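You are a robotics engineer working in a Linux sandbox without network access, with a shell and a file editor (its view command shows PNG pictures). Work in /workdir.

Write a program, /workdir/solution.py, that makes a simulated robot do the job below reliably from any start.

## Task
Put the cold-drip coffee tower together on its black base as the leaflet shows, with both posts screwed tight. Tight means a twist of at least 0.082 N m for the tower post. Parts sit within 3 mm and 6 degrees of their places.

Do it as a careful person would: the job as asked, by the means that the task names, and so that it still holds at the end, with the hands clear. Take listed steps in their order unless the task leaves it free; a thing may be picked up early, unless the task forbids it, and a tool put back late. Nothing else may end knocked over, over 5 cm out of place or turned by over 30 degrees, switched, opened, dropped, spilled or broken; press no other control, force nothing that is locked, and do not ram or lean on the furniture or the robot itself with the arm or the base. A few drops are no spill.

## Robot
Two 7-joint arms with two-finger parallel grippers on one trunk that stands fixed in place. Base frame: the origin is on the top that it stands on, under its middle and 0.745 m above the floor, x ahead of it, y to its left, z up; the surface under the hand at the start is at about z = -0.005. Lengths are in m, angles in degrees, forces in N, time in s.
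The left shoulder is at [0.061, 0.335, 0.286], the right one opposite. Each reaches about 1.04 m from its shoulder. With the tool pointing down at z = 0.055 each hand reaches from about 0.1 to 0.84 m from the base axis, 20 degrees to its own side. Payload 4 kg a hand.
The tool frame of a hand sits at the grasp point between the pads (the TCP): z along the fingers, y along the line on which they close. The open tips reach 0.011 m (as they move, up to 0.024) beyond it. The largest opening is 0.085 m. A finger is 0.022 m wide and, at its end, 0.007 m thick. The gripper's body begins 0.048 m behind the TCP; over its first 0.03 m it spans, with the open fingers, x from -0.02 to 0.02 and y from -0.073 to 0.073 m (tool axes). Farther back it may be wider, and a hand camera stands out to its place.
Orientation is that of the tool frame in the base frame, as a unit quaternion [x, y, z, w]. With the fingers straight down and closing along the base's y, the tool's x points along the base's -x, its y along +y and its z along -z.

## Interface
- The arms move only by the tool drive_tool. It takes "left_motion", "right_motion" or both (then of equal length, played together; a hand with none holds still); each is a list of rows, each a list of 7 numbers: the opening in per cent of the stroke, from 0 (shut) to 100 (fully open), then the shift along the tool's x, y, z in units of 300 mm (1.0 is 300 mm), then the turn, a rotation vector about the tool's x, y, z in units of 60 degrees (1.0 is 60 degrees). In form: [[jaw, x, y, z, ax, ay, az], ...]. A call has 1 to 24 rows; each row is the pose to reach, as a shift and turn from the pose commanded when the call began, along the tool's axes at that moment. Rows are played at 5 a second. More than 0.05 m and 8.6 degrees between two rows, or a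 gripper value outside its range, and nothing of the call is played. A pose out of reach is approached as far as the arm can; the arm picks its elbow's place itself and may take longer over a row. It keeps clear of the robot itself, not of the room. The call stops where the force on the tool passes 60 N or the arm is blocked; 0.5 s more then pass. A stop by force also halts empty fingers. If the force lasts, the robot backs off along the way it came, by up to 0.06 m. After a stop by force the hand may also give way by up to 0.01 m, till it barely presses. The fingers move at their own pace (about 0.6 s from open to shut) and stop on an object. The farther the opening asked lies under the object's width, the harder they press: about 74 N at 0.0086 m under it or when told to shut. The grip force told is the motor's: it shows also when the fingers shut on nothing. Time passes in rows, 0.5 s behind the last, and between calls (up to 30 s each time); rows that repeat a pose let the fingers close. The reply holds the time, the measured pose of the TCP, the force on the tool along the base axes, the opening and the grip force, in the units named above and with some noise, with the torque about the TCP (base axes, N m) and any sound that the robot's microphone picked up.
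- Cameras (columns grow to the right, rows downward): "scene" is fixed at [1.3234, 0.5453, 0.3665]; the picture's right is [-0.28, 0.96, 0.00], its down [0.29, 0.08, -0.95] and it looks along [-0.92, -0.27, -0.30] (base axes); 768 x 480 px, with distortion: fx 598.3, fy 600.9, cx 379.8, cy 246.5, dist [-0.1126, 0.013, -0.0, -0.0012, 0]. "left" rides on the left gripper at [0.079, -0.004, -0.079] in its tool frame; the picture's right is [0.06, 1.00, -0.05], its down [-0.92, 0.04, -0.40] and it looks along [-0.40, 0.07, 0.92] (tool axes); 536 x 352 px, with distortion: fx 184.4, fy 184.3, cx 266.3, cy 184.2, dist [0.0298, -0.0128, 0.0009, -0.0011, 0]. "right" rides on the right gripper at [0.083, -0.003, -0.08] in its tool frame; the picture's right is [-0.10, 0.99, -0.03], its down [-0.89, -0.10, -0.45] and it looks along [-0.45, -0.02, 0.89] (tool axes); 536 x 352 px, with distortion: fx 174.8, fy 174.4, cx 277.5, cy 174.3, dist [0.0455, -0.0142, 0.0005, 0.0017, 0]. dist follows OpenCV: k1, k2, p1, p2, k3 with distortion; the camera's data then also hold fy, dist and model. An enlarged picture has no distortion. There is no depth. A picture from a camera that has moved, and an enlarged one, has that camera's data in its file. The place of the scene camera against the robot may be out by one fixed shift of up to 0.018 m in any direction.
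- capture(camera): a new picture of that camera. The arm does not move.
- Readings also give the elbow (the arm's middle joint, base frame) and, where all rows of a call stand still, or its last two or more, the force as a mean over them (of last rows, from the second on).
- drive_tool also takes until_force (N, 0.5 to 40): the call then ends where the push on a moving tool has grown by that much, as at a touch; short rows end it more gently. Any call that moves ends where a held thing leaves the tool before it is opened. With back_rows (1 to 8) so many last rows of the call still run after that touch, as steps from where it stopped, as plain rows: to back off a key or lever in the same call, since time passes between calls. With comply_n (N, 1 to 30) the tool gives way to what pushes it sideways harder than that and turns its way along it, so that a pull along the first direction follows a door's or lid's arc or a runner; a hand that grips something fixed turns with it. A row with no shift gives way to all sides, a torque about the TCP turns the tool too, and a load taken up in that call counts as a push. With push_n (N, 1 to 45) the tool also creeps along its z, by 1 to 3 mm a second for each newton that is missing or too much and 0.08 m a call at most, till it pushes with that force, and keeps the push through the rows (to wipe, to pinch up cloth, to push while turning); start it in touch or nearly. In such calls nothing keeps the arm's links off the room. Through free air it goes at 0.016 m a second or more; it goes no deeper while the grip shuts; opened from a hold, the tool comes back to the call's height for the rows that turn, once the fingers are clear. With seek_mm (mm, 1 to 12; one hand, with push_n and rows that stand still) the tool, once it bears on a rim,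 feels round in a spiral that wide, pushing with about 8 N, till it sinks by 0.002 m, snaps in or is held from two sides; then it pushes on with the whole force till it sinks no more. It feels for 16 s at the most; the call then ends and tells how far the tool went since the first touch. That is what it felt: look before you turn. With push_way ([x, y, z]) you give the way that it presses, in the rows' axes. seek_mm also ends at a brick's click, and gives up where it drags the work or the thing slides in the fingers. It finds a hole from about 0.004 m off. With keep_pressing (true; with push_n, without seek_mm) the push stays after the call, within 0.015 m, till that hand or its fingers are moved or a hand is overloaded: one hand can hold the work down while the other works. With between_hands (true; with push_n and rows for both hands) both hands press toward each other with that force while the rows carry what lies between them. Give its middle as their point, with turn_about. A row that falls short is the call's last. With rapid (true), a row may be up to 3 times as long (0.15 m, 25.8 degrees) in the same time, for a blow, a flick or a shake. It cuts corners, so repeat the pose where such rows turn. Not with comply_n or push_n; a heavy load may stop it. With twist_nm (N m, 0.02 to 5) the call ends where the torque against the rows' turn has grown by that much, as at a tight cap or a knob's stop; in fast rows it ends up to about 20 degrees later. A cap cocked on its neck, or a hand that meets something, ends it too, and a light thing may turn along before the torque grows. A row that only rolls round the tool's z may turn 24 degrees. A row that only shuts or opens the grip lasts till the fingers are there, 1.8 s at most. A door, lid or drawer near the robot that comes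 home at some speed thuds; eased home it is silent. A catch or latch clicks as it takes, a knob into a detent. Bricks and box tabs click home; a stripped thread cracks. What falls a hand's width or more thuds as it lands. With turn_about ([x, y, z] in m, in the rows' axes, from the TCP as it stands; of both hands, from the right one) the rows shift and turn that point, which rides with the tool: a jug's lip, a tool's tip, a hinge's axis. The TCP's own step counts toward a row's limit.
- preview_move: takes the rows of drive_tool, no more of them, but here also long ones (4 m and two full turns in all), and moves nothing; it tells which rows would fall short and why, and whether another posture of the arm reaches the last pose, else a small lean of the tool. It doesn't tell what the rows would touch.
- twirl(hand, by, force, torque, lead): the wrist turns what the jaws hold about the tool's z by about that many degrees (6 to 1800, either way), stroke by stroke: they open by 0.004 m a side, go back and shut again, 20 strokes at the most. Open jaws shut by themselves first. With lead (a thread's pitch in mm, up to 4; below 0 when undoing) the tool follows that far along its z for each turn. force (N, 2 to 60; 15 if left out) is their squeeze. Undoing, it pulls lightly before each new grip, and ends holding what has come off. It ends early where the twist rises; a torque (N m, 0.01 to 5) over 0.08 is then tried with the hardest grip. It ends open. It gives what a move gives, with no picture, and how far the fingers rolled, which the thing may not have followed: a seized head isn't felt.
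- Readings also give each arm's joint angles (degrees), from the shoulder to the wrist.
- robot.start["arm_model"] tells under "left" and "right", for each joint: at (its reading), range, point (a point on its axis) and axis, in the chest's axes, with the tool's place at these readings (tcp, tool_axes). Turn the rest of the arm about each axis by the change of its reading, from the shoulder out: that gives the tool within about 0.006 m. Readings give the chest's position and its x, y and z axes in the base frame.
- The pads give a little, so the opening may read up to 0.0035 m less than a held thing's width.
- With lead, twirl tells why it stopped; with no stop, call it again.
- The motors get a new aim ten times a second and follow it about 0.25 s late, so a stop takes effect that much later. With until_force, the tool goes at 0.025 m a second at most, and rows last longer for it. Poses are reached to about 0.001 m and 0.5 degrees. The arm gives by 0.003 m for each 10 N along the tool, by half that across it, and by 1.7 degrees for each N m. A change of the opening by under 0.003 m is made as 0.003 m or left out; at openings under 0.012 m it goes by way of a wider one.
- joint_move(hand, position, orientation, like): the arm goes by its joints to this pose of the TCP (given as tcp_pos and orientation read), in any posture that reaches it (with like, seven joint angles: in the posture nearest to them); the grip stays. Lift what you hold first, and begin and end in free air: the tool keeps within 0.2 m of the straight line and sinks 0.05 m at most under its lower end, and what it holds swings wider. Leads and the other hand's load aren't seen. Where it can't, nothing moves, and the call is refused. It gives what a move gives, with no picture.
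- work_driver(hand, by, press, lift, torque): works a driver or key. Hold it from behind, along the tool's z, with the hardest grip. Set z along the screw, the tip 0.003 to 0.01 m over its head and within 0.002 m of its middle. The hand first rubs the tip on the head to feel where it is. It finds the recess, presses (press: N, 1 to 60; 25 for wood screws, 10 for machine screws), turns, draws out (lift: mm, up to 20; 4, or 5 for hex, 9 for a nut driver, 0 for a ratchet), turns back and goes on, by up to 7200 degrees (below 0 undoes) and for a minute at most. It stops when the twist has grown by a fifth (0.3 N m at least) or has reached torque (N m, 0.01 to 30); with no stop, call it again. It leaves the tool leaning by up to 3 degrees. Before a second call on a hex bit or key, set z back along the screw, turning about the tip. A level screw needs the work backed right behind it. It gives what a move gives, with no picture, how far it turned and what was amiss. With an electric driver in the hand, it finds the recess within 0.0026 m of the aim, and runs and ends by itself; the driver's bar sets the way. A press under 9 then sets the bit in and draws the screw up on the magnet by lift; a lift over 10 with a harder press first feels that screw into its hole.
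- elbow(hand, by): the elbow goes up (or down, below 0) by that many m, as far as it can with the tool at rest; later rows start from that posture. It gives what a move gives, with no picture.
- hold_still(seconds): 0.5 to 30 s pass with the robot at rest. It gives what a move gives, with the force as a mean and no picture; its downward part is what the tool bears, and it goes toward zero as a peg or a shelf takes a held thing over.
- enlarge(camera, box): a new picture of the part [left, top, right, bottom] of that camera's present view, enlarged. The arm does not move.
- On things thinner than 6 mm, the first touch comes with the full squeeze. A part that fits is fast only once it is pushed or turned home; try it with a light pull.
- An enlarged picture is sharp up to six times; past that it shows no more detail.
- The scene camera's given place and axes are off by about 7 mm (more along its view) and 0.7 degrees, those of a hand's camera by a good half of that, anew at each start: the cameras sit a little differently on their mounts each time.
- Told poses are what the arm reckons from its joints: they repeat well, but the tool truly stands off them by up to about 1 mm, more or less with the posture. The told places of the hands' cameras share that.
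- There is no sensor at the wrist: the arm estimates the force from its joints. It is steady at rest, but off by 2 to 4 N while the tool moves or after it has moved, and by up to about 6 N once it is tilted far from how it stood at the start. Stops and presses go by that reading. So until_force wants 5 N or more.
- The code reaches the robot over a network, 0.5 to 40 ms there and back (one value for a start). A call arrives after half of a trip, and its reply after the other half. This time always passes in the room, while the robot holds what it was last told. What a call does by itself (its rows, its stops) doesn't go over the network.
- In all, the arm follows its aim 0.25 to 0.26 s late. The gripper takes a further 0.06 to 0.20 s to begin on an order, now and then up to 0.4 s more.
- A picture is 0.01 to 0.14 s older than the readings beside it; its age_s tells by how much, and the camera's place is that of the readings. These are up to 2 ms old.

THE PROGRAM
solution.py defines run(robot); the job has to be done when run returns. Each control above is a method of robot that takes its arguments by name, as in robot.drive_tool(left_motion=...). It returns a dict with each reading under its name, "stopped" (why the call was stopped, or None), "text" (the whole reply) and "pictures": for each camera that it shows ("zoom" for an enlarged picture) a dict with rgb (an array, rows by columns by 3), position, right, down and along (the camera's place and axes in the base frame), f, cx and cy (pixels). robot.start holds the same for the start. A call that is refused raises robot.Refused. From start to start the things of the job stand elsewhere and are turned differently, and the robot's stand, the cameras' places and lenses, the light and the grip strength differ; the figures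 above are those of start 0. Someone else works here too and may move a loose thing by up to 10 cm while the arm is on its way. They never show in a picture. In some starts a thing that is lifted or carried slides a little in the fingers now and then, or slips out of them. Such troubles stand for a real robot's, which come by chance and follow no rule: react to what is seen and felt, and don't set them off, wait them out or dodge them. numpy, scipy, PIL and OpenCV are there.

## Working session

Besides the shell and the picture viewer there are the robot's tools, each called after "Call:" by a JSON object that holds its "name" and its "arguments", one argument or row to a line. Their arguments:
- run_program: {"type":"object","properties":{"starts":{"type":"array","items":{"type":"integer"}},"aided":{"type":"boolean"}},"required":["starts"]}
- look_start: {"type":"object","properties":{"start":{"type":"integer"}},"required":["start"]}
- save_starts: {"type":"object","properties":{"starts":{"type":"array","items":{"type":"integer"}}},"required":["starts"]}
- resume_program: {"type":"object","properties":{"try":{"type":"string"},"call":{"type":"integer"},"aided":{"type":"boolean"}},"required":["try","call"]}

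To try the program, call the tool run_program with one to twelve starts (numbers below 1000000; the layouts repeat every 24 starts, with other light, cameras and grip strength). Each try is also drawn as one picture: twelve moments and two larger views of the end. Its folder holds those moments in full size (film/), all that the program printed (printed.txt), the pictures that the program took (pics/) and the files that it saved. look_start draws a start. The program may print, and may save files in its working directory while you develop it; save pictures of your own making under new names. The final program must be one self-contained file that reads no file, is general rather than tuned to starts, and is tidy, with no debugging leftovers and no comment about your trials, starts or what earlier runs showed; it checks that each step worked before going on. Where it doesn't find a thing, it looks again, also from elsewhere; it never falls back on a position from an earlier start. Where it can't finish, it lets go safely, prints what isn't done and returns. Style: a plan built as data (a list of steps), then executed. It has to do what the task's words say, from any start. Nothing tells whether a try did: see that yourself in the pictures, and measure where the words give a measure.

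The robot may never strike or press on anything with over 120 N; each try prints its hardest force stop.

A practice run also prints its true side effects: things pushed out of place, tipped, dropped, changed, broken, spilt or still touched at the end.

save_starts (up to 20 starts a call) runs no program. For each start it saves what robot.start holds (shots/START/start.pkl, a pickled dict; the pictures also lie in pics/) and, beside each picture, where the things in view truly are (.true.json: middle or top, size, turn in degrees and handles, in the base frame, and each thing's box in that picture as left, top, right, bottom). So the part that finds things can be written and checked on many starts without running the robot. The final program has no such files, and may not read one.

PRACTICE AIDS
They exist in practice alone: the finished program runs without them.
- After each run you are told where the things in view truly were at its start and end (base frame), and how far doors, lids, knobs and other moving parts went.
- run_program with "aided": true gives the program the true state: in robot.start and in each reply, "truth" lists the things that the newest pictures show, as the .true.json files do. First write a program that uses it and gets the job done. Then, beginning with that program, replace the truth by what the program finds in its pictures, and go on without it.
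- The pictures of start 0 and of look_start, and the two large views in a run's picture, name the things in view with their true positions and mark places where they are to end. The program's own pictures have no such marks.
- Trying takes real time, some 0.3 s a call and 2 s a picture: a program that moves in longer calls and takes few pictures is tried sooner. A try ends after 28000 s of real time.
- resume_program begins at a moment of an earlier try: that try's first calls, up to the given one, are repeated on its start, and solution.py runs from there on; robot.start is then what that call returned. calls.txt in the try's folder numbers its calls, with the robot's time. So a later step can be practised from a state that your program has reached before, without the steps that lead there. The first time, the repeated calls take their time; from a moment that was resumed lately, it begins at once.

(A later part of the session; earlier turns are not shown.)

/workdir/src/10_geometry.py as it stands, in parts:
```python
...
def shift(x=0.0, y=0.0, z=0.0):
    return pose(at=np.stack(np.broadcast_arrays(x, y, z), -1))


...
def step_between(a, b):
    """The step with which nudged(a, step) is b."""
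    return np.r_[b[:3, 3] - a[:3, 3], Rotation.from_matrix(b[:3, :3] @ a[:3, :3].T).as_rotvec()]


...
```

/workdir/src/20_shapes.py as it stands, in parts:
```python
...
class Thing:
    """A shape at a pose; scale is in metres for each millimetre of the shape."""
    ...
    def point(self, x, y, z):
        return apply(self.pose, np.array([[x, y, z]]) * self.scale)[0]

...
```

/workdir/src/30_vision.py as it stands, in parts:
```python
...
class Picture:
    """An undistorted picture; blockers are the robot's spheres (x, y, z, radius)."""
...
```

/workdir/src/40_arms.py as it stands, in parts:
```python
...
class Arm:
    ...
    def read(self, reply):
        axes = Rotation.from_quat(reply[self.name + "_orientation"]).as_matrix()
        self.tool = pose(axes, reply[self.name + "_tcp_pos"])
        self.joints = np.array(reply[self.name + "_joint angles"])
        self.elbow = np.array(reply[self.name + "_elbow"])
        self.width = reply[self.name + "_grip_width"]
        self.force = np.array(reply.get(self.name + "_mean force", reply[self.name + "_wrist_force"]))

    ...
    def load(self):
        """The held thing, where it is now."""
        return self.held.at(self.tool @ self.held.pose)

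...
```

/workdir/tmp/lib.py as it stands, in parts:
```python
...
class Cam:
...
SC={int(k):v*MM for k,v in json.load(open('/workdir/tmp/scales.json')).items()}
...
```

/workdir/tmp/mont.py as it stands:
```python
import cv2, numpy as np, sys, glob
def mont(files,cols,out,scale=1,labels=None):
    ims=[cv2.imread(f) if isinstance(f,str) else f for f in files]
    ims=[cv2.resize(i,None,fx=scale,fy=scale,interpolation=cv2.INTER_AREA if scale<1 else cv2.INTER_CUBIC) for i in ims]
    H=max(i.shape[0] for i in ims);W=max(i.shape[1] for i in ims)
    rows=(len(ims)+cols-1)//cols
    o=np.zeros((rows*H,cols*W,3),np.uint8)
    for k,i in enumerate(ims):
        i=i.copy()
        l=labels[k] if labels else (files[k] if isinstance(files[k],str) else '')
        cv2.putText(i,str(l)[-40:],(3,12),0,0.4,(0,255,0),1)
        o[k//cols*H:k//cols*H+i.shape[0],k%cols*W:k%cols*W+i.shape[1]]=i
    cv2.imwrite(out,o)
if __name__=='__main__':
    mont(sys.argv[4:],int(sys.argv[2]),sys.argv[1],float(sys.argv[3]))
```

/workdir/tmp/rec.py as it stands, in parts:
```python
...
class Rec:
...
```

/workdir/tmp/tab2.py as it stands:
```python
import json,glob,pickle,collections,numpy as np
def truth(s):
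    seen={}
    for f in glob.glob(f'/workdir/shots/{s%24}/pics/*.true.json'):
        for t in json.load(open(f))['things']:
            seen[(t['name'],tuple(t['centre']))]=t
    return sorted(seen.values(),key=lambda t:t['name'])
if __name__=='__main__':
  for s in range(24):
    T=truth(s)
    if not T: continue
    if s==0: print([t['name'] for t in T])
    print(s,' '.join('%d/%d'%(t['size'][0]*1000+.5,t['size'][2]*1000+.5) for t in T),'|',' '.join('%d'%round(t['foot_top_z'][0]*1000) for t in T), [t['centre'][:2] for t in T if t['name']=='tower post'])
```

```bash
cd /workdir && cat runs/013_start3/log.txt | cut -c1-230
```

```text
turn 0 t 129.8 yaw 218.3 [386.6, -27.6, 290.3] [0.7, -0.2, 1.0] [0.49, -0.13, -0.03] 0.0 [65.0, -158.9]  
open 60 t 130.9 yaw 218.7 [386.9, -28.0, 290.0] [0.6, 0.2, 1.2] [0.17, -0.03, 0.1] 0.1 [64.7, -158.6]  
back 60 t 134.6 yaw 99.0 [387.1, -27.8, 290.3] [-0.8, 0.6, 0.1] [0.13, -0.46, 0.17] 0.1 [-91.9, 12.0]  
shut 60 t 135.5 yaw 98.8 [386.6, -27.5, 290.0] [-0.2, -0.1, -0.1] [0.25, -0.34, -0.03] 0.1 [-91.6, 11.8]  
turn 240 t 136.5 yaw 76.0 [386.0, -27.7, 288.7] [1.2, -1.1, 0.1] [0.39, 0.0, 0.1] 0.0 [-76.3, -1.4] stopped in row 3 (right hand): the torque grew by the amount asked; th 
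open 240 t 137.4 yaw 76.0 [386.3, -27.8, 288.3] [1.2, -0.7, 0.2] [0.34, -0.06, 0.13] 0.0 [-76.4, -1.4]  
back 240 t 140.8 yaw 256.0 [386.5, -27.8, 287.9] [0.8, -1.3, 0.4] [0.34, -0.04, 0.05] 0.1 [-114.3, 155.4]  
shut 240 t 141.7 yaw 256.0 [386.5, -27.8, 287.9] [0.8, -1.2, 0.3] [0.4, -0.05, 0.06] 0.1 [-114.2, 155.3]  
turn 420 t 145.9 yaw 75.8 [386.1, -27.9, 287.4] [0.8, -1.4, 1.1] [0.29, -0.01, 0.04] 0.1 [12.4, 37.0]  
open 420 t 146.8 yaw 75.8 [386.1, -27.9, 287.3] [0.6, -1.3, 1.0] [0.28, 0.08, 0.08] 0.1 [12.2, 37.0]  
back 420 t 149.9 yaw 256.0 [386.2, -27.8, 286.9] [0.9, -0.6, -0.8] [0.35, -0.29, 0.16] 0.0 [-99.5, 163.7]  
shut 420 t 150.8 yaw 256.0 [386.1, -27.7, 287.0] [0.8, -0.7, -0.5] [0.38, -0.27, 0.1] 0.1 [-99.5, 163.8]  
turn 600 t 153.5 yaw 75.7 [385.5, -27.5, 287.1] [0.9, -0.3, 0.7] [0.26, -0.16, 0.18] 0.1 [31.4, 43.6]  
open 600 t 154.4 yaw 76.1 [386.0, -27.7, 286.5] [0.7, -0.6, 1.1] [0.26, -0.08, -0.06] 0.1 [31.1, 43.8]  
back 600 t 157.3 yaw 256.4 [385.8, -27.4, 286.7] [1.7, -0.7, -0.1] [0.29, -0.01, 0.07] 0.2 [-99.8, 163.8]  
shut 600 t 158.2 yaw 255.9 [385.9, -28.0, 286.5] [1.8, -0.4, -0.3] [0.33, 0.12, 0.06] 0.1 [-99.7, 163.4]  
turn 780 t 161.5 yaw 76.2 [386.1, -28.1, 286.1] [1.0, -0.1, 0.3] [0.1, 0.04, 0.03] 0.1 [30.9, 43.8]  
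open 780 t 162.4 yaw 76.2 [386.1, -28.1, 286.1] [0.9, -0.1, 0.1] [0.12, 0.02, 0.01] 0.1 [30.8, 43.8]  
back 780 t 165.3 yaw 256.4 [386.1, -28.4, 285.5] [0.4, -1.1, 0.6] [0.47, -0.26, -0.15] 0.0 [-100.2, 163.5]  
shut 780 t 166.2 yaw 256.2 [386.2, -27.9, 285.6] [0.4, -1.2, 0.9] [0.39, -0.18, -0.11] 0.1 [-100.0, 163.5]  
turn 960 t 167.1 yaw 245.7 [385.7, -27.6, 285.1] [1.1, -0.9, 1.0] [0.2, -0.16, 0.05] 0.2 [-93.6, 156.6] stopped in row 2 (right hand): the torque grew by the amount asked; th 
open 960 t 168.0 yaw 246.2 [385.9, -27.7, 284.8] [1.3, -1.4, 1.3] [0.15, -0.19, -0.06] 0.1 [-93.7, 157.0]  
back 960 t 169.1 yaw 277.9 [385.4, -27.7, 284.5] [0.8, -0.5, 0.9] [0.32, -0.29, 0.04] 0.1 [-116.5, 175.6]  
shut 960 t 170.2 yaw 277.8 [385.4, -27.7, 284.6] [0.8, -0.6, 0.9] [0.33, -0.28, 0.04] 0.1 [-116.4, 175.6]  
turn 1140 t 173.0 yaw 97.4 [385.0, -28.1, 284.6] [1.1, -0.4, 0.1] [0.23, 0.0, 0.16] 0.1 [8.5, 57.0]  
open 1140 t 173.9 yaw 97.9 [385.1, -28.0, 284.6] [0.6, -0.1, -0.2] [0.19, -0.09, 0.11] 0.0 [8.3, 57.5]  
back 1140 t 176.8 yaw 277.8 [385.0, -27.4, 284.5] [1.4, 0.5, 0.9] [0.19, -0.08, 0.19] 0.1 [-116.7, 175.4]  
shut 1140 t 177.9 yaw 277.7 [385.0, -27.4, 284.0] [1.4, 0.3, 0.9] [0.16, 0.07, 0.14] 0.1 [-116.5, 175.4]  
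turn 1320 t 180.6 yaw 97.5 [384.7, -26.9, 283.8] [0.3, -1.4, 0.7] [0.34, -0.43, 0.16] 0.1 [8.6, 56.9]  
open 1320 t 181.6 yaw 97.5 [385.5, -28.2, 283.9] [0.3, -0.8, 1.1] [0.23, -0.24, 0.32] 0.1 [8.4, 57.0]  
back 1320 t 184.9 yaw 278.2 [383.9, -27.4, 283.0] [1.0, -1.2, 0.0] [0.35, -0.05, 0.1] 0.1 [-116.8, 175.4]  
shut 1320 t 185.8 yaw 278.2 [383.9, -27.4, 282.9] [1.0, -1.3, 0.1] [0.35, -0.05, 0.11] 0.0 [-116.8, 175.4]  
turn 1380 t 187.1 yaw 217.9 [384.2, -27.6, 283.1] [0.1, -0.5, 0.5] [0.3, -0.09, -0.07] 0.1 [-81.1, 136.7]  
fine 1384 t 187.8 yaw 213.9 [384.3, -27.7, 282.9] [0.3, -0.9, -0.3] [0.34, -0.31, 0.02] 0.1 [-80.1, 133.5]  
fine 1388 t 188.5 yaw 210.1 [384.7, -27.9, 282.7] [0.1, -0.5, -0.4] [0.43, -0.31, 0.18] 0.1 [-79.1, 130.3]  
fine 1392 t 189.2 yaw 206.1 [384.5, -28.0, 282.8] [0.8, 0.0, -1.2] [0.3, -0.03, -0.12] 0.1 [-78.1, 127.0]  
fine 1396 t 189.9 yaw 202.3 [384.4, -27.9, 282.9] [0.2, -0.8, -1.0] [0.47, -0.16, -0.14] 0.0 [-77.1, 123.9]  
fine 1400 t 190.6 yaw 198.3 [384.7, -27.9, 282.5] [0.1, -0.9, -0.1] [0.41, -0.3, 0.04] 0.0 [-76.0, 120.5]  
fine 1404 t 191.3 yaw 194.1 [384.3, -27.7, 283.2] [0.3, -1.3, -0.8] [0.38, -0.21, -0.05] 0.1 [-74.9, 116.9]  
fine 1408 t 192.0 yaw 190.3 [384.4, -27.6, 283.1] [0.5, -0.9, 0.0] [0.21, -0.06, -0.1] 0.0 [-73.9, 113.8]  
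fine 1412 t 192.8 yaw 186.3 [384.3, -27.6, 282.8] [0.1, -1.1, -0.4] [0.34, -0.22, -0.04] 0.0 [-72.8, 110.6]  
fine 1416 t 193.4 yaw 182.3 [384.6, -27.7, 282.8] [-0.2, -1.7, 0.0] [0.34, -0.3, 0.02] 0.1 [-71.7, 107.3]  
fine 1420 t 194.2 yaw 178.3 [384.6, -27.8, 282.7] [0.3, -1.4, 0.3] [0.19, -0.09, 0.08] 0.0 [-70.6, 104.0]  
fine 1424 t 194.9 yaw 174.4 [383.7, -27.9, 282.5] [1.1, -1.3, 0.1] [0.42, -0.02, 0.08] 0.0 [-69.5, 100.5]  
fine 1428 t 195.6 yaw 170.2 [384.2, -27.7, 282.9] [1.2, -1.0, 0.0] [0.27, -0.05, 0.13] 0.0 [-68.3, 97.1]  
fine 1432 t 196.3 yaw 166.0 [384.3, -27.7, 282.4] [1.6, -1.1, 0.7] [0.34, -0.05, 0.03] 0.1 [-67.1, 93.7]  
fine 1436 t 197.0 yaw 162.2 [384.5, -28.1, 282.4] [2.1, -0.5, 1.2] [0.24, -0.05, 0.14] 0.0 [-66.1, 90.5]  
fine 1440 t 197.7 yaw 158.2 [383.6, -27.9, 283.0] [1.3, -0.4, 0.9] [0.33, 0.0, 0.02] 0.2 [-65.0, 87.1]  
fine 1444 t 198.4 yaw 154.1 [383.8, -27.8, 282.9] [1.8, -0.6, 0.2] [0.34, 0.14, 0.04] 0.1 [-63.8, 83.6]  
fine 1448 t 199.1 yaw 150.1 [384.0, -27.6, 282.8] [1.8, -0.6, 0.2] [0.17, 0.06, 0.06] 0.1 [-62.7, 80.3]  
fine 1452 t 199.8 yaw 146.2 [384.1, -27.8, 282.7] [2.2, -0.2, 0.4] [0.16, 0.16, 0.08] 0.1 [-61.6, 77.0]  
fine 1456 t 200.6 yaw 142.3 [384.2, -27.7, 283.1] [2.6, -0.4, 0.6] [0.14, 0.15, -0.04] 0.1 [-60.5, 73.7]  
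fine 1460 t 201.4 yaw 138.2 [384.3, -27.7, 283.1] [1.5, -0.7, 0.8] [0.14, 0.0, 0.03] 0.1 [-60.4, 69.8]  
fine 1464 t 202.1 yaw 134.2 [384.4, -27.3, 282.7] [1.5, -1.0, 0.6] [0.32, 0.02, 0.08] 0.0 [-59.2, 66.3]  
fine 1468 t 202.8 yaw 130.5 [384.5, -28.0, 282.7] [0.2, -0.3, 0.5] [0.24, -0.15, -0.03] 0.1 [-58.2, 63.2]  
fine 1472 t 203.5 yaw 126.2 [384.1, -27.5, 283.3] [0.7, -0.8, 1.5] [0.25, -0.02, 0.03] 0.0 [-57.0, 59.5]  
fine 1476 t 204.2 yaw 122.3 [384.1, -27.1, 282.9] [0.5, -1.2, 1.3] [0.23, -0.16, 0.12] 0.1 [-55.8, 56.2]  
fine 1480 t 204.9 yaw 118.2 [384.2, -27.8, 283.0] [0.6, -0.3, 0.5] [0.15, 0.01, 0.08] 0.1 [-54.7, 52.7]  
shut 1480 t 205.9 yaw 118.2 [384.2, -27.7, 283.0] [1.0, -0.2, 0.7] [0.12, 0.03, 0.07] 42.8 [-54.7, 52.7]  
hard 1484 t 207.2 yaw 114.1 [384.2, -28.0, 258.6] [0.8, -0.2, 1.1] [0.33, -0.06, 0.16] 42.7 [-52.8, 48.2]  
hard 1488 t 208.5 yaw 110.4 [384.2, -28.2, 234.2] [1.3, -0.7, 1.0] [0.35, 0.05, 0.14] 42.8 [-50.8, 43.9]  
hard 1492 t 209.8 yaw 106.4 [384.6, -29.0, 210.7] [0.6, 0.6, 1.0] [0.15, -0.12, -0.06] 41.8 [-48.8, 39.3]  
hard 1496 t 211.1 yaw 102.3 [384.4, -28.8, 187.0] [0.3, -0.1, 0.3] [0.21, -0.33, 0.19] 42.5 [-46.5, 34.6]  
hard 1500 t 212.4 yaw 98.1 [384.6, -28.8, 162.6] [1.0, -0.5, 1.4] [0.29, 0.1, 0.2] 42.0 [-44.0, 29.7]  
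hard 1504 t 213.7 yaw 94.3 [384.2, -29.2, 138.8] [2.3, -1.1, 1.1] [0.12, 0.06, 0.14] 42.6 [-41.5, 25.1]  
hard 1508 t 215.0 yaw 90.2 [384.2, -29.7, 114.8] [0.3, -0.5, 1.6] [0.29, -0.14, 0.12] 42.6 [-38.5, 19.8]  
hard 1512 t 216.3 yaw 86.4 [384.5, -29.9, 90.9] [0.4, -0.8, 1.4] [0.37, -0.25, 0.15] 42.7 [-35.8, 15.3]  
hard 1516 t 217.7 yaw 82.3 [384.5, -30.4, 67.2] [0.0, -0.6, 1.0] [0.19, -0.24, 0.08] 42.6 [-33.0, 10.8]  
hard 1520 t 219.0 yaw 78.2 [383.0, -28.8, 61.8] [-7.3, -2.9, 28.8] [0.15, 0.01, 0.11] 42.3 [-31.1, 6.5]  
hard 1524 t 220.0 yaw 76.1 [381.9, -28.7, 58.0] [-0.3, -0.2, 1.6] [0.3, 0.1, 0.03] 0.1 [-30.4, 4.8] stopped in row 3 (right hand): the force on the tool passed its limit  
hard 1528 t 221.3 yaw 72.3 [382.8, -28.1, 57.6] [-4.9, -4.8, 30.2] [0.05, -0.15, 0.12] 0.1 [-29.0, 1.5]  
hard 1532 t 222.6 yaw 68.2 [382.8, -27.4, 57.6] [-5.3, -5.4, 30.0] [0.21, -0.29, 0.1] 0.1 [-27.8, -1.7]  
hard 1536 t 223.9 yaw 64.4 [383.2, -26.8, 57.7] [-4.6, -4.1, 29.7] [0.39, -0.29, 0.13] 0.1 [-26.8, -4.6]  
hard 1540 t 225.2 yaw 60.3 [383.4, -26.2, 57.6] [-5.7, -3.7, 31.3] [0.45, -0.08, 0.19] 0.0 [-25.3, -8.1]  
hard 1544 t 226.5 yaw 56.5 [383.6, -25.7, 57.6] [-5.3, -3.4, 29.0] [0.3, -0.22, 0.04] 0.0 [-24.4, -10.8]  
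```

```bash
cd /workdir && python - <<'E'
import sys; sys.path.insert(0,'tmp')
from lib import *
print(SC[3],[(t['name'],t['centre']) for t in truth(3) if 'funnel' in t['name']])
E
grep -A1 '^\[101\]' runs/010_start2/replies.txt | grep -o 'right_joint angles[^|]*'; cat > solution.py <<'E'
import numpy as np, pickle
def run(robot):
    f=open('log.txt','w'); U=np.array([300,300,300,60,60,60.]); total=0
    def go(tag,w,deg,dz,step=20,rest=0,**k):
        n=max(1,int(np.ceil(abs(deg)/step))); rows=[np.array([0,0,dz,0,0,deg])*(i+1)/n for i in range(n)]; rows+=[rows[-1]]*rest
        r=robot.drive_tool(right_motion=[[w/0.85]+list(x/U) for x in rows],**k)
        q=r['right_orientation']; yaw=np.degrees(2*np.arctan2(q[1],q[0]))%360
        if tag: print(tag,total,'%.1f'%yaw,np.round(np.array(r['right_tcp_pos'])*1000,1).tolist(),r['right_wrist_force'],r['right_moment'][2],r['right_grasp_force'],r['right_joint angles'][2::4],[x[:70] for x in r['text'].split('chest axes')[1].split('\n')[1:]] or '',file=f,flush=True)
        return r
    pics=[]
    def look(): pics.append((total,robot.enlarge(camera='scene',box=[200,200,520,400])['pictures']['zoom'])); pickle.dump(pics,open('p.pkl','wb'))
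    look()
    if go('turn',9,60,60/288)['right_grasp_force']<5: return
    total=60
    for i in range(7):
        go('',22,0,0); go('',22,-240 if i==0 else -180,0,24); go('',9,0,0)
        total+=180; go('turn',9,180,180/288); look()
    go('',22,0,0); go('',22,-220,0,24); go('shut',9,0,0)
    total+=40; go('turn',9,40,60/288)
    for i in range(16): total+=6; go('fine',9,6,0); look()
    go('rest',9,0,0,rest=5); go('rest',9,0,0); go('open',22,0,0); go('rest',22,0,0)
    go('shut',0,0,0)
    for i in range(12): total+=5; go('hard',0,5,0,2,2,push_n=30); look()
    go('rest',0,0,0,rest=5); go('rest',0,0,0); go('open',22,0,0); go('rest',22,0,0)
E
```

```text
0.0009491753902007515 [('funnel top', [0.47, 0.091, 0.017])]
right_joint angles: [47.5, 22.3, 6.7, 90.4, -3.0, 67.2, -111.8] 
```

Call:
{"name": "resume_program", "arguments": {
  "try": "010_start2",
  "call": 101
}}

```text
start 2: the program ran to its end; ended at 243 s after 106 calls; force stops 0; side effects: the hand isn't clear of tower post; picture: runs/014_start2/film.png
truly, at the start (base frame, m): cork pad middle [0.682, -0.006, 0.011], turned -35.0 degrees; coffee tamper middle [0.569, 0.095, 0.036], turned 44.0 degrees; small carafe middle [0.389, 0.314, 0.042], turned 121.0 degrees; funnel top middle [0.379, 0.092, 0.018], turned 169.0 degrees; dark tower shelf middle [0.702, -0.189, 0.024], turned -50.0 degrees; pale tower shelf middle [0.635, -0.262, 0.024], turned 135.0 degrees; brewing cup middle [0.209, 0.237, 0.041], turned -163.0 degrees; filter basket middle [0.51, 0.159, 0.034], turned -108.0 degrees; water spreader middle [0.309, 0.279, 0.017], turned 90.0 degrees; post knob middle [0.503, -0.346, 0.022], turned 26.0 degrees; post knob middle [0.462, -0.267, 0.022], turned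 -142.0 degrees; drip valve middle [0.194, 0.16, 0.033], turned 109.0 degrees; water flask middle [0.303, 0.026, 0.05], turned 125.0 degrees; flask lid middle [0.474, 0.094, 0.024], turned 173.0 degrees; tower post middle [0.504, -0.262, 0.133], turned -176.0 degrees; tower post middle [0.557, -0.33, 0.133], turned -68.0 degrees
truly, at the end (base frame, m): cork pad middle [0.682, -0.006, 0.011], turned -35.0 degrees; coffee tamper middle [0.569, 0.095, 0.036], turned 44.0 degrees; small carafe middle [0.389, 0.315, 0.041], turned 121.0 degrees; funnel top middle [0.379, 0.093, 0.018], turned 169.0 degrees; dark tower shelf middle [0.702, -0.188, 0.024], turned -50.0 degrees; pale tower shelf middle [0.635, -0.262, 0.024], turned 135.0 degrees; brewing cup middle [0.209, 0.237, 0.041], turned -163.0 degrees; filter basket middle [0.51, 0.16, 0.034], turned -108.0 degrees; water spreader middle [0.31, 0.279, 0.017], turned 89.0 degrees; post knob middle [0.504, -0.346, 0.022], turned 26.0 degrees; post knob middle [0.462, -0.266, 0.022], turned -142.0 degrees; drip valve middle [0.195, 0.161, 0.033], turned 109.0 degrees; water flask middle [0.304, 0.026, 0.05], turned 125.0 degrees; flask lid middle [0.474, 0.094, 0.024], turned 173.0 degrees; tower post middle [0.39, -0.018, 0.152], turned 29.0 degrees; tower post middle [0.558, -0.33, 0.133], turned -68.0 degrees
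```

```bash
cd /workdir && cat runs/014_start2/log.txt | cut -c1-200
```

```text
turn 0 227.6 [389.5, -20.1, 243.8] [2.6, -3.9, 1.0] 0.03 23.7 [52.4, -152.9] 
turn 240 287.7 [389.1, -20.5, 243.3] [0.7, -1.8, 4.0] 0.06 24.2 [42.0, -98.1] 
turn 420 288.1 [388.7, -19.3, 242.7] [3.1, 2.2, 0.6] -0.02 24.2 [37.6, -99.6] 
turn 600 287.8 [388.8, -19.1, 242.3] [2.4, 1.5, 3.5] 0.0 24.4 [37.5, -99.9] 
turn 780 288.1 [388.8, -19.2, 241.5] [1.7, 1.9, 2.6] -0.04 24.4 [37.4, -99.8] 
turn 960 287.8 [388.8, -19.1, 241.1] [-1.5, 1.1, 2.5] 0.08 25.1 [37.6, -99.6] 
turn 1140 288.4 [388.9, -19.4, 240.4] [-1.8, 0.4, 2.6] 0.21 24.6 [37.4, -99.4] 
turn 1320 288.1 [389.0, -19.6, 239.4] [-1.2, -0.9, 1.8] 0.05 24.5 [54.7, -91.1] 
shut 1320 148.3 [389.3, -20.6, 239.7] [0.8, -0.8, 1.9] 0.02 24.9 [-88.4, 59.1] 
turn 1360 108.0 [388.8, -20.3, 239.6] [1.3, -3.6, 3.7] 0.04 25.3 [-61.7, 35.8] 
fine 1366 101.6 [388.8, -20.2, 239.6] [0.0, -3.8, 3.0] -0.01 24.5 [-59.9, 30.6] 
fine 1372 95.9 [389.2, -20.0, 239.7] [-1.8, -2.8, 2.0] -0.1 24.6 [-58.3, 25.7] 
fine 1378 90.2 [389.0, -19.9, 239.6] [-0.3, -0.8, 2.3] 0.04 24.4 [-56.7, 21.0] 
fine 1384 84.3 [388.9, -19.9, 239.5] [-1.1, -1.3, 1.4] 0.08 25.0 [-55.0, 16.0] 
fine 1390 78.2 [388.8, -19.8, 239.5] [-2.9, -2.6, 2.9] 0.03 24.6 [-53.3, 10.9] 
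fine 1396 72.2 [388.9, -19.6, 239.3] [-2.6, -2.1, 1.8] -0.09 24.8 [-51.6, 5.8] 
fine 1402 66.2 [389.0, -19.4, 239.3] [-2.2, -0.5, 2.6] -0.01 24.6 [-49.9, 0.7] 
fine 1408 60.1 [389.0, -19.1, 239.3] [-1.7, 0.2, 3.7] 0.03 24.5 [-48.1, -4.5] 
fine 1414 54.1 [388.9, -19.1, 239.3] [0.3, 0.1, 1.4] 0.02 24.3 [-46.5, -9.6] 
fine 1420 48.0 [388.7, -19.0, 239.3] [-0.4, -0.1, 1.3] 0.02 24.6 [-44.7, -14.8] 
fine 1426 42.3 [388.7, -19.0, 239.3] [-2.3, -1.1, 1.9] -0.02 24.5 [-43.2, -19.6] 
fine 1432 36.3 [388.6, -18.9, 239.3] [-3.4, 0.6, 1.0] 0.04 24.6 [-42.8, -25.5] 
fine 1438 30.3 [388.6, -19.0, 239.3] [-2.4, 2.0, 1.5] 0.04 24.7 [-41.2, -30.6] 
fine 1444 24.4 [388.7, -19.1, 239.5] [-0.9, 1.8, 1.7] -0.02 24.8 [-39.6, -35.6] 
fine 1450 18.3 [388.6, -18.9, 239.4] [-0.8, 0.7, 4.3] 0.01 25.2 [-37.9, -41.0] 
fine 1456 12.3 [388.6, -18.9, 239.4] [-0.7, 2.1, 3.0] 0.05 24.4 [-36.3, -46.2] 
rest 1456 12.3 [388.7, -18.9, 239.4] [-0.6, 2.1, 2.7] 0.06 24.6 [-36.3, -46.2] 
rest 1456 12.3 [388.7, -18.8, 239.4] [-0.6, 2.1, 3.0] 0.05 24.6 [-36.3, -46.2] 
open 1456 12.3 [388.6, -18.6, 239.2] [2.1, -1.4, 3.2] 0.07 0.0 [-36.3, -46.3] 
rest 1456 12.3 [388.6, -18.6, 239.2] [1.8, -1.1, 3.1] 0.07 0.0 [-36.3, -46.3] 
shut 1456 12.3 [388.6, -18.5, 239.2] [1.7, -1.1, 3.3] 0.08 65.2 [-36.3, -46.3] 
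hard 1461 7.1 [388.7, -18.1, 239.1] [-4.3, -7.4, 29.5] 0.04 64.6 [-34.8, -50.9] 
hard 1466 2.1 [388.6, -18.0, 239.1] [-1.9, -4.5, 29.6] 0.02 64.5 [-33.4, -55.3] 
hard 1471 357.3 [388.6, -17.9, 239.1] [0.6, -4.7, 28.9] -0.02 65.0 [-32.0, -59.6] 
hard 1476 352.3 [388.6, -17.8, 239.1] [-1.8, -4.0, 29.0] -0.04 65.0 [-30.6, -64.0] 
hard 1481 347.4 [388.6, -17.7, 239.1] [-0.8, -5.4, 30.6] 0.01 64.3 [-29.3, -68.4] 
hard 1486 342.5 [388.7, -17.6, 239.1] [-2.1, -4.0, 29.4] 0.04 64.4 [-28.0, -72.7] 
hard 1491 337.5 [388.9, -17.3, 238.9] [-0.7, -4.5, 29.9] 0.1 64.6 [-26.6, -77.2] 
hard 1496 332.3 [389.0, -17.2, 238.9] [-2.6, -5.3, 29.7] 0.17 64.4 [-25.3, -81.7] 
hard 1501 327.1 [389.1, -17.2, 238.9] [-1.4, -4.0, 30.3] 0.07 64.4 [-23.8, -86.4] 
hard 1506 322.4 [389.1, -17.0, 238.8] [-0.9, -5.9, 30.3] 0.06 65.0 [-22.6, -90.6] 
hard 1511 317.3 [389.3, -17.0, 238.8] [-1.2, -3.8, 28.8] -0.05 65.2 [-21.3, -95.1] 
hard 1516 312.4 [389.4, -17.1, 238.8] [-1.1, -1.9, 29.8] 0.08 64.8 [-20.0, -99.5] 
rest 1516 312.4 [389.3, -17.1, 238.8] [-1.0, -1.7, 28.2] 0.08 64.5 [-20.0, -99.5] 
rest 1516 312.4 [389.3, -17.1, 238.8] [-1.0, -1.5, 28.2] 0.09 64.8 [-20.0, -99.5] 
open 1516 312.2 [389.1, -17.1, 238.8] [1.3, 0.1, 1.7] 0.09 0.0 [-19.8, -99.5] 
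rest 1516 312.2 [389.1, -17.1, 238.9] [1.1, 0.1, 1.7] 0.09 0.0 [-19.8, -99.5] 
```

```bash
cd /workdir && tail -1 runs/014_start2/calls.txt; grep -h -o 'fingers rolled.*' runs/010_start*/replies.txt | cut -c1-100; cat > tmp/t.py <<'E'
from rec import *
R=Rec('010_start2'); st=R.states['first post']; base=Thing(*st['fixed'][0]); b0=base; c=Cam('scene'); c.fix=st['fix']['scene']
for tot,d in pickle.load(open(glob.glob(f'/workdir/runs/{sys.argv[1]}*/p.pkl')[0],'rb')):
    f=fit(base,[Picture(c,d,np.zeros((0,4)))],(2,2,0),(0,0,2),frame=shift(*base.point(-66,-25,0)),doubt=0.05*MM,most=900); base=f.thing
    print(tot,'%.2f'%f.score,np.round((base.point(-66,-25,0)-b0.point(-66,-25,0))[:2]/MM,1),'%.1f'%(step_between(b0.pose,base.pose)[5]/DEG),end=' | ')
E
cd tmp; python t.py 014; cd ..; python - <<'E'
s=open('solution.py').read()
s=s[:s.index("    if go('turn',9,60")]+'''    total=1516
    go('',22,-200,0,24); go('shut',9,0,0)
    for i in range(22): total+=3; go('fine',9,3,0); look()
    go('rest',9,0,0,rest=5); go('rest',9,0,0); go('open',22,0,0); go('rest',22,0,0)
    go('shut',0,0,0)
    for i in range(20): total+=3; go('hard',0,3,0,2,2,push_n=30); look()
    go('rest',0,0,0,rest=5); go('rest',0,0,0); go('open',22,0,0); go('rest',22,0,0)
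'''
open('solution.py','w').write(s)
E
```

```text
207 242.6 s drive_tool
fingers rolled: 60.0 | strokes: 1 | stopped: the grip shut on nothing
fingers rolled: 800.0 | strokes: 5
fingers rolled: 424.0 | strokes: 5 | stopped: the twist at the wrist rose to the torque asked for
fingers rolled: 950.0 | strokes: 6
fingers rolled: 605.0 | strokes: 6 | stopped: the twist at the wrist rose to the torque asked for
fingers rolled: 810.0 | strokes: 6
fingers rolled: 605.0 | strokes: 6 | stopped: the twist at the wrist rose to the torque asked for
fingers rolled: 800.0 | strokes: 5
fingers rolled: 640.0 | strokes: 6 | stopped: the twist at the wrist rose to the torque asked for
0 0.63 [0.2 1. ] -0.1 | 240 0.64 [-0.7  2.3] -1.2 | 420 0.64 [-0.4  3.3] -1.6 | 600 0.64 [-0.4  3.3] -1.7 | 780 0.64 [-0.5  3.3] -1.6 | 960 0.64 [-0.5  3.2] -1.6 | 1140 0.65 [-0.5  3.2] -1.6 | 1320 0.64 [-0.6  3.2] -1.5 | 1366 0.64 [-0.6  3.6] -1.7 | 1372 0.64 [-0.6  3.8] -1.8 | 1378 0.65 [-0.4  4.1] -1.9 | 1384 0.65 [-0.3  4.1] -2.0 | 1390 0.65 [-0.2  4.3] -2.0 | 1396 0.64 [-0.1  4.5] -2.1 | 1402 0.64 [0.2 4.8] -2.3 | 1408 0.64 [0.3 5. ] -2.3 | 1414 0.64 [0.3 5. ] -2.3 | 1420 0.64 [0.3 5. ] -2.3 | 1426 0.63 [0.3 4.9] -2.3 | 1432 0.63 [0.3 4.9] -2.3 | 1438 0.63 [0.4 5.1] -2.4 | 1444 0.62 [0.2 5. ] -2.3 | 1450 0.62 [0.1 4.8] -2.2 | 1456 0.61 [0.1 4.8] -2.2 | 1461 0.62 [0.4 4.7] -2.2 | 1466 0.62 [0.4 4.7] -2.2 | 1471 0.62 [0.5 4.9] -2.3 | 1476 0.62 [0.5 4.9] -2.3 | 1481 0.64 [0.7 5.1] -2.4 | 1486 0.64 [0.6 5.1] -2.4 | 1491 0.65 [0.6 5.1] -2.4 | 1496 0.65 [0.6 5. ] -2.3 | 1501 0.65 [0.5 5. ] -2.3 | 1506 0.65 [0.6 5.1] -2.3 | 1511 0.65 [0.6 5.1] -2.4 | 1516 0.65 [0.7 5.1] -2.4 | 
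```

Call:
{"name": "resume_program", "arguments": {
  "try": "014_start2",
  "call": 207
}}

```text
start 2: the program ran to its end; ended at 303 s after 96 calls; force stops 0; side effects: tower post is still touched; picture: runs/015_start2/film.png
truly, at the start (base frame, m): cork pad middle [0.682, -0.006, 0.011], turned -35.0 degrees; coffee tamper middle [0.569, 0.095, 0.036], turned 44.0 degrees; small carafe middle [0.389, 0.314, 0.042], turned 121.0 degrees; funnel top middle [0.379, 0.092, 0.018], turned 169.0 degrees; dark tower shelf middle [0.702, -0.189, 0.024], turned -50.0 degrees; pale tower shelf middle [0.635, -0.262, 0.024], turned 135.0 degrees; brewing cup middle [0.209, 0.237, 0.041], turned -163.0 degrees; filter basket middle [0.51, 0.159, 0.034], turned -108.0 degrees; water spreader middle [0.309, 0.279, 0.017], turned 90.0 degrees; post knob middle [0.503, -0.346, 0.022], turned 26.0 degrees; post knob middle [0.462, -0.267, 0.022], turned -142.0 degrees; drip valve middle [0.194, 0.16, 0.033], turned 109.0 degrees; water flask middle [0.303, 0.026, 0.05], turned 125.0 degrees; flask lid middle [0.474, 0.094, 0.024], turned 173.0 degrees; tower post middle [0.504, -0.262, 0.133], turned -176.0 degrees; tower post middle [0.557, -0.33, 0.133], turned -68.0 degrees
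truly, at the end (base frame, m): cork pad middle [0.683, -0.006, 0.011], turned -36.0 degrees; coffee tamper middle [0.57, 0.095, 0.036], turned 44.0 degrees; small carafe middle [0.389, 0.315, 0.041], turned 121.0 degrees; funnel top middle [0.379, 0.093, 0.018], turned 169.0 degrees; dark tower shelf middle [0.703, -0.188, 0.024], turned -50.0 degrees; pale tower shelf middle [0.635, -0.262, 0.024], turned 135.0 degrees; brewing cup middle [0.21, 0.238, 0.041], turned -163.0 degrees; filter basket middle [0.51, 0.16, 0.034], turned -108.0 degrees; water spreader middle [0.31, 0.28, 0.017], turned 89.0 degrees; post knob middle [0.504, -0.345, 0.022], turned 26.0 degrees; post knob middle [0.462, -0.266, 0.022], turned -142.0 degrees; drip valve middle [0.195, 0.161, 0.033], turned 109.0 degrees; water flask middle [0.304, 0.027, 0.05], turned 125.0 degrees; flask lid middle [0.474, 0.095, 0.024], turned 173.0 degrees; tower post middle [0.39, -0.017, 0.152], turned 88.0 degrees; tower post middle [0.558, -0.329, 0.133], turned -68.0 degrees
```

```bash
cd /workdir && cat runs/015_start2/log.txt | cut -c1-200; cd tmp; sed -i 's/b0=base;/base=base.at(shift(0.7*MM,5.1*MM)@shift(*base.point(-66,-25,0))@turn("z",-2.4)@shift(*-base.point(-66,-25,0))@base.pose); b0=base;/' t.py; python t.py 015
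```

```text
shut 1516 152.6 [390.3, -18.3, 229.5] [3.1, -2.6, 13.4] 0.03 23.1 [-93.5, 59.3] 
fine 1519 149.6 [390.0, -18.5, 229.5] [4.5, -1.8, 13.5] 0.08 22.6 [-92.9, 56.7] 
fine 1522 146.6 [389.8, -18.6, 229.5] [5.6, -2.1, 13.3] 0.0 23.0 [-92.3, 54.1] 
fine 1525 143.4 [390.0, -18.6, 229.5] [3.5, -0.6, 12.4] 0.05 22.8 [-91.6, 51.3] 
fine 1528 140.5 [390.1, -18.4, 229.5] [4.5, -3.9, 14.7] -0.06 23.0 [-90.9, 48.9] 
fine 1531 137.5 [390.1, -18.4, 229.5] [2.8, -3.8, 13.8] -0.04 22.7 [-90.3, 46.3] 
fine 1534 134.3 [390.0, -18.5, 229.5] [1.9, -4.3, 15.0] -0.02 23.1 [-90.3, 43.0] 
fine 1537 131.3 [390.0, -18.5, 229.4] [2.9, -2.7, 14.5] 0.0 22.8 [-89.7, 40.5] 
fine 1540 128.6 [389.9, -18.5, 229.4] [2.7, -2.6, 14.3] 0.0 22.9 [-89.0, 38.0] 
fine 1543 125.6 [389.9, -18.5, 229.4] [3.5, -2.4, 15.2] 0.05 23.1 [-88.4, 35.5] 
fine 1546 122.4 [389.8, -18.6, 229.4] [4.3, -2.8, 17.0] 0.08 22.6 [-87.7, 32.7] 
fine 1549 119.6 [389.8, -18.6, 229.4] [4.4, -4.0, 15.2] 0.07 23.2 [-87.1, 30.4] 
fine 1552 116.2 [389.8, -18.6, 229.3] [3.2, -3.7, 14.1] 0.01 23.1 [-87.1, 27.0] 
fine 1555 113.4 [389.8, -18.6, 229.3] [2.5, -3.7, 14.9] 0.03 22.8 [-86.4, 24.5] 
fine 1558 110.6 [389.7, -18.6, 229.3] [2.6, -3.5, 15.0] 0.1 22.6 [-85.8, 22.1] 
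fine 1561 107.6 [389.7, -18.6, 229.3] [2.5, -2.3, 15.4] 0.05 23.0 [-85.1, 19.6] 
fine 1564 104.5 [389.6, -18.6, 229.2] [3.5, -3.5, 14.4] 0.01 22.9 [-84.4, 17.0] 
fine 1567 101.4 [389.5, -18.7, 229.2] [2.2, -2.8, 15.7] 0.09 23.0 [-83.7, 14.4] 
fine 1570 98.6 [389.5, -18.7, 229.2] [1.8, -2.2, 15.5] 0.01 23.2 [-83.0, 12.0] 
fine 1573 95.6 [389.5, -18.5, 229.2] [2.4, -2.6, 13.4] -0.07 22.8 [-82.2, 9.5] 
fine 1576 92.4 [389.4, -18.5, 229.2] [2.6, -4.1, 13.0] 0.03 22.9 [-82.1, 6.4] 
fine 1579 89.5 [389.3, -18.6, 229.2] [0.7, -4.4, 15.4] -0.02 22.8 [-81.4, 3.8] 
fine 1582 86.6 [389.3, -18.6, 229.2] [1.7, -5.3, 16.2] 0.03 22.4 [-80.7, 1.4] 
rest 1582 86.6 [389.3, -18.6, 229.2] [1.9, -5.4, 16.0] 0.03 23.5 [-80.7, 1.4] 
rest 1582 86.6 [389.4, -18.5, 229.2] [1.9, -5.2, 15.7] 0.03 22.7 [-80.7, 1.4] 
open 1582 86.7 [389.6, -18.6, 229.3] [1.9, -1.6, 2.7] -0.01 0.1 [-80.6, 1.6] 
rest 1582 86.7 [389.6, -18.6, 229.3] [2.0, -1.4, 2.8] 0.0 0.0 [-80.6, 1.6] 
shut 1582 86.8 [389.6, -18.6, 229.4] [2.0, -1.4, 2.3] -0.01 64.7 [-80.6, 1.6] 
hard 1585 83.4 [389.4, -18.3, 229.3] [0.5, -6.1, 30.1] -0.03 64.9 [-79.5, -1.3] 
hard 1588 80.3 [389.4, -18.2, 229.3] [-0.3, -6.2, 29.8] -0.03 64.9 [-78.8, -3.9] 
hard 1591 77.5 [389.4, -18.2, 229.2] [-0.7, -7.5, 29.5] -0.05 64.9 [-78.0, -6.3] 
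hard 1594 74.3 [389.3, -18.1, 229.2] [-0.5, -8.2, 30.2] 0.06 64.6 [-77.1, -8.9] 
hard 1597 71.4 [389.3, -18.1, 229.2] [-1.5, -7.1, 29.6] 0.04 64.5 [-76.4, -11.3] 
hard 1600 68.2 [389.3, -18.0, 229.2] [-2.0, -6.0, 30.3] 0.09 65.2 [-75.5, -14.0] 
hard 1603 65.5 [389.2, -18.0, 229.4] [-1.3, -5.7, 29.6] 0.14 65.0 [-74.7, -16.3] 
hard 1606 62.2 [389.3, -18.0, 229.4] [-1.6, -4.9, 28.2] 0.09 63.8 [-73.8, -19.0] 
hard 1609 59.3 [389.3, -17.9, 229.4] [-2.0, -7.1, 29.9] 0.12 64.8 [-73.0, -21.3] 
hard 1612 56.5 [389.2, -17.9, 229.4] [-2.0, -5.7, 29.1] 0.14 64.2 [-72.2, -23.7] 
hard 1615 53.4 [389.1, -17.9, 229.3] [-0.4, -6.9, 28.9] 0.06 64.6 [-71.4, -26.2] 
hard 1618 50.2 [389.1, -17.8, 229.3] [-0.1, -6.3, 28.9] 0.03 64.7 [-70.4, -28.9] 
hard 1621 47.4 [389.0, -17.7, 229.3] [-0.6, -5.8, 30.8] 0.07 64.9 [-69.7, -31.1] 
hard 1624 44.5 [389.1, -17.7, 229.3] [-1.0, -4.1, 29.1] -0.01 64.8 [-68.8, -33.5] 
hard 1627 41.4 [389.0, -17.6, 229.3] [-3.0, -4.7, 28.7] 0.03 64.4 [-67.9, -36.1] 
hard 1630 38.1 [389.0, -17.5, 229.3] [-2.2, -4.5, 30.2] -0.02 64.3 [-66.9, -38.7] 
hard 1633 35.5 [389.0, -17.5, 229.3] [-0.3, -5.2, 28.6] 0.04 64.5 [-66.2, -40.9] 
hard 1636 32.3 [388.6, -17.5, 229.0] [-2.1, -5.0, 28.9] 0.03 65.0 [-65.2, -43.5] 
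hard 1639 29.5 [388.6, -17.4, 229.0] [-2.6, -6.8, 31.0] 0.02 64.9 [-64.4, -45.8] 
hard 1642 26.5 [388.6, -17.4, 229.0] [-2.9, -6.6, 30.1] -0.06 64.2 [-63.5, -48.3] 
rest 1642 26.5 [388.6, -17.3, 229.0] [-3.1, -6.9, 30.2] -0.07 64.3 [-63.5, -48.3] 
rest 1642 26.5 [388.6, -17.3, 229.0] [-3.1, -6.7, 29.8] -0.06 64.5 [-63.5, -48.3] 
open 1642 26.3 [388.6, -17.4, 229.0] [1.8, -2.3, 3.2] -0.05 0.1 [-63.3, -48.3] 
rest 1642 26.3 [388.6, -17.4, 229.0] [1.7, -2.0, 3.4] -0.04 0.0 [-63.3, -48.3] 
0 0.65 [0. 0.] -0.0 | 1519 0.63 [-0.   0.3] 0.1 | 1522 0.63 [-0.1  0.3] 0.1 | 1525 0.63 [-0.   0.4] 0.1 | 1528 0.64 [0.  0.4] 0.1 | 1531 0.64 [-0.   0.4] 0.2 | 1534 0.64 [0.  0.4] 0.2 | 1537 0.64 [-0.   0.4] 0.2 | 1540 0.64 [-0.   0.5] 0.2 | 1543 0.64 [-0.   0.6] 0.2 | 1546 0.64 [-0.   0.6] 0.2 | 1549 0.64 [-0.   0.5] 0.2 | 1552 0.64 [-0.   0.6] 0.1 | 1555 0.64 [-0.1  0.6] 0.2 | 1558 0.64 [-0.1  0.5] 0.2 | 1561 0.64 [-0.   0.6] 0.1 | 1564 0.64 [-0.1  0.6] 0.2 | 1567 0.64 [-0.1  0.6] 0.2 | 1570 0.64 [-0.1  0.6] 0.2 | 1573 0.63 [-0.1  0.6] 0.2 | 1576 0.64 [-0.1  0.7] 0.2 | 1579 0.64 [-0.2  0.7] 0.2 | 1582 0.64 [-0.2  0.6] 0.2 | 1585 0.64 [-0.2  0.8] 0.2 | 1588 0.64 [-0.2  0.8] 0.2 | 1591 0.63 [-0.2  0.8] 0.3 | 1594 0.64 [-0.2  0.6] 0.3 | 1597 0.63 [-0.1  0.9] 0.2 | 1600 0.63 [-0.1  0.9] 0.2 | 1603 0.64 [-0.1  0.7] 0.2 | 1606 0.63 [-0.1  1. ] 0.2 | 1609 0.63 [-0.1  1. ] 0.2 | 1612 0.63 [-0.1  1. ] 0.2 | 1615 0.62 [0.  1.1] 0.1 | 1618 0.63 [-0.   1.1] 0.2 | 1621 0.63 [-0.  1.] 0.2 | 1624 0.62 [-0.1  0.9] 0.3 | 1627 0.62 [-0.1  0.9] 0.3 | 1630 0.62 [-0.   1.1] 0.2 | 1633 0.61 [0.1 1.2] 0.2 | 1636 0.62 [0.1 1.3] 0.1 | 1639 0.62 [0.2 1.3] 0.1 | 1642 0.62 [0.1 1.1] 0.2 | 
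```

```bash
cd /workdir && python - <<'E'
s=open('solution.py').read()
s=s[:s.index("    total=1516")]+'''    total=1456
    go('',22,-150,0,24); go('shut',9,0,0); total+=70; go('turn',9,70,0); look()
    for i in range(22): total+=3; go('fine',9,3,0); look()
    go('rest',9,0,0,rest=5); go('open',22,0,0)
    go('shut',0,0,0); go('press',0,0,6)
    for i in range(20): total+=3; go('hard',0,3,0); look()
    go('rest',0,0,-6,rest=5); go('open',22,0,0)
'''
s=s.replace("np.round(np.array(r['right_tcp_pos'])*1000,1).tolist(),r['right_wrist_force'],r['right_moment'][2],r['right_grasp_force'],r['right_joint angles'][2::4],","r['right_tcp_pos'][2],r['right_wrist_force'],r['right_moment'][2],")
open('solution.py','w').write(s)
E
```

```text
(no output)
```

Call:
{"name": "resume_program", "arguments": {
  "try": "014_start2",
  "call": 178
}}

```text
start 2: the program ran to its end; ended at 266 s after 95 calls; force stops 0; side effects: the hand isn't clear of tower post; picture: runs/016_start2/film.png
truly, at the start (base frame, m): cork pad middle [0.682, -0.006, 0.011], turned -35.0 degrees; coffee tamper middle [0.569, 0.095, 0.036], turned 44.0 degrees; small carafe middle [0.389, 0.314, 0.042], turned 121.0 degrees; funnel top middle [0.379, 0.092, 0.018], turned 169.0 degrees; dark tower shelf middle [0.702, -0.189, 0.024], turned -50.0 degrees; pale tower shelf middle [0.635, -0.262, 0.024], turned 135.0 degrees; brewing cup middle [0.209, 0.237, 0.041], turned -163.0 degrees; filter basket middle [0.51, 0.159, 0.034], turned -108.0 degrees; water spreader middle [0.309, 0.279, 0.017], turned 90.0 degrees; post knob middle [0.503, -0.346, 0.022], turned 26.0 degrees; post knob middle [0.462, -0.267, 0.022], turned -142.0 degrees; drip valve middle [0.194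, 0.16, 0.033], turned 109.0 degrees; water flask middle [0.303, 0.026, 0.05], turned 125.0 degrees; flask lid middle [0.474, 0.094, 0.024], turned 173.0 degrees; tower post middle [0.504, -0.262, 0.133], turned -176.0 degrees; tower post middle [0.557, -0.33, 0.133], turned -68.0 degrees
truly, at the end (base frame, m): cork pad middle [0.682, -0.006, 0.011], turned -35.0 degrees; coffee tamper middle [0.569, 0.094, 0.036], turned 44.0 degrees; small carafe middle [0.389, 0.314, 0.042], turned 121.0 degrees; funnel top middle [0.379, 0.092, 0.018], turned 169.0 degrees; dark tower shelf middle [0.703, -0.189, 0.024], turned -50.0 degrees; pale tower shelf middle [0.635, -0.263, 0.024], turned 135.0 degrees; brewing cup middle [0.209, 0.237, 0.041], turned -163.0 degrees; filter basket middle [0.51, 0.159, 0.034], turned -108.0 degrees; water spreader middle [0.31, 0.279, 0.017], turned 89.0 degrees; post knob middle [0.504, -0.346, 0.022], turned 26.0 degrees; post knob middle [0.462, -0.267, 0.022], turned -142.0 degrees; drip valve middle [0.195, 0.16, 0.033], turned 109.0 degrees; water flask middle [0.304, 0.026, 0.05], turned 125.0 degrees; flask lid middle [0.474, 0.094, 0.024], turned 173.0 degrees; tower post middle [0.394, -0.02, 0.152], turned -26.0 degrees; tower post middle [0.558, -0.331, 0.133], turned -68.0 degrees
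```

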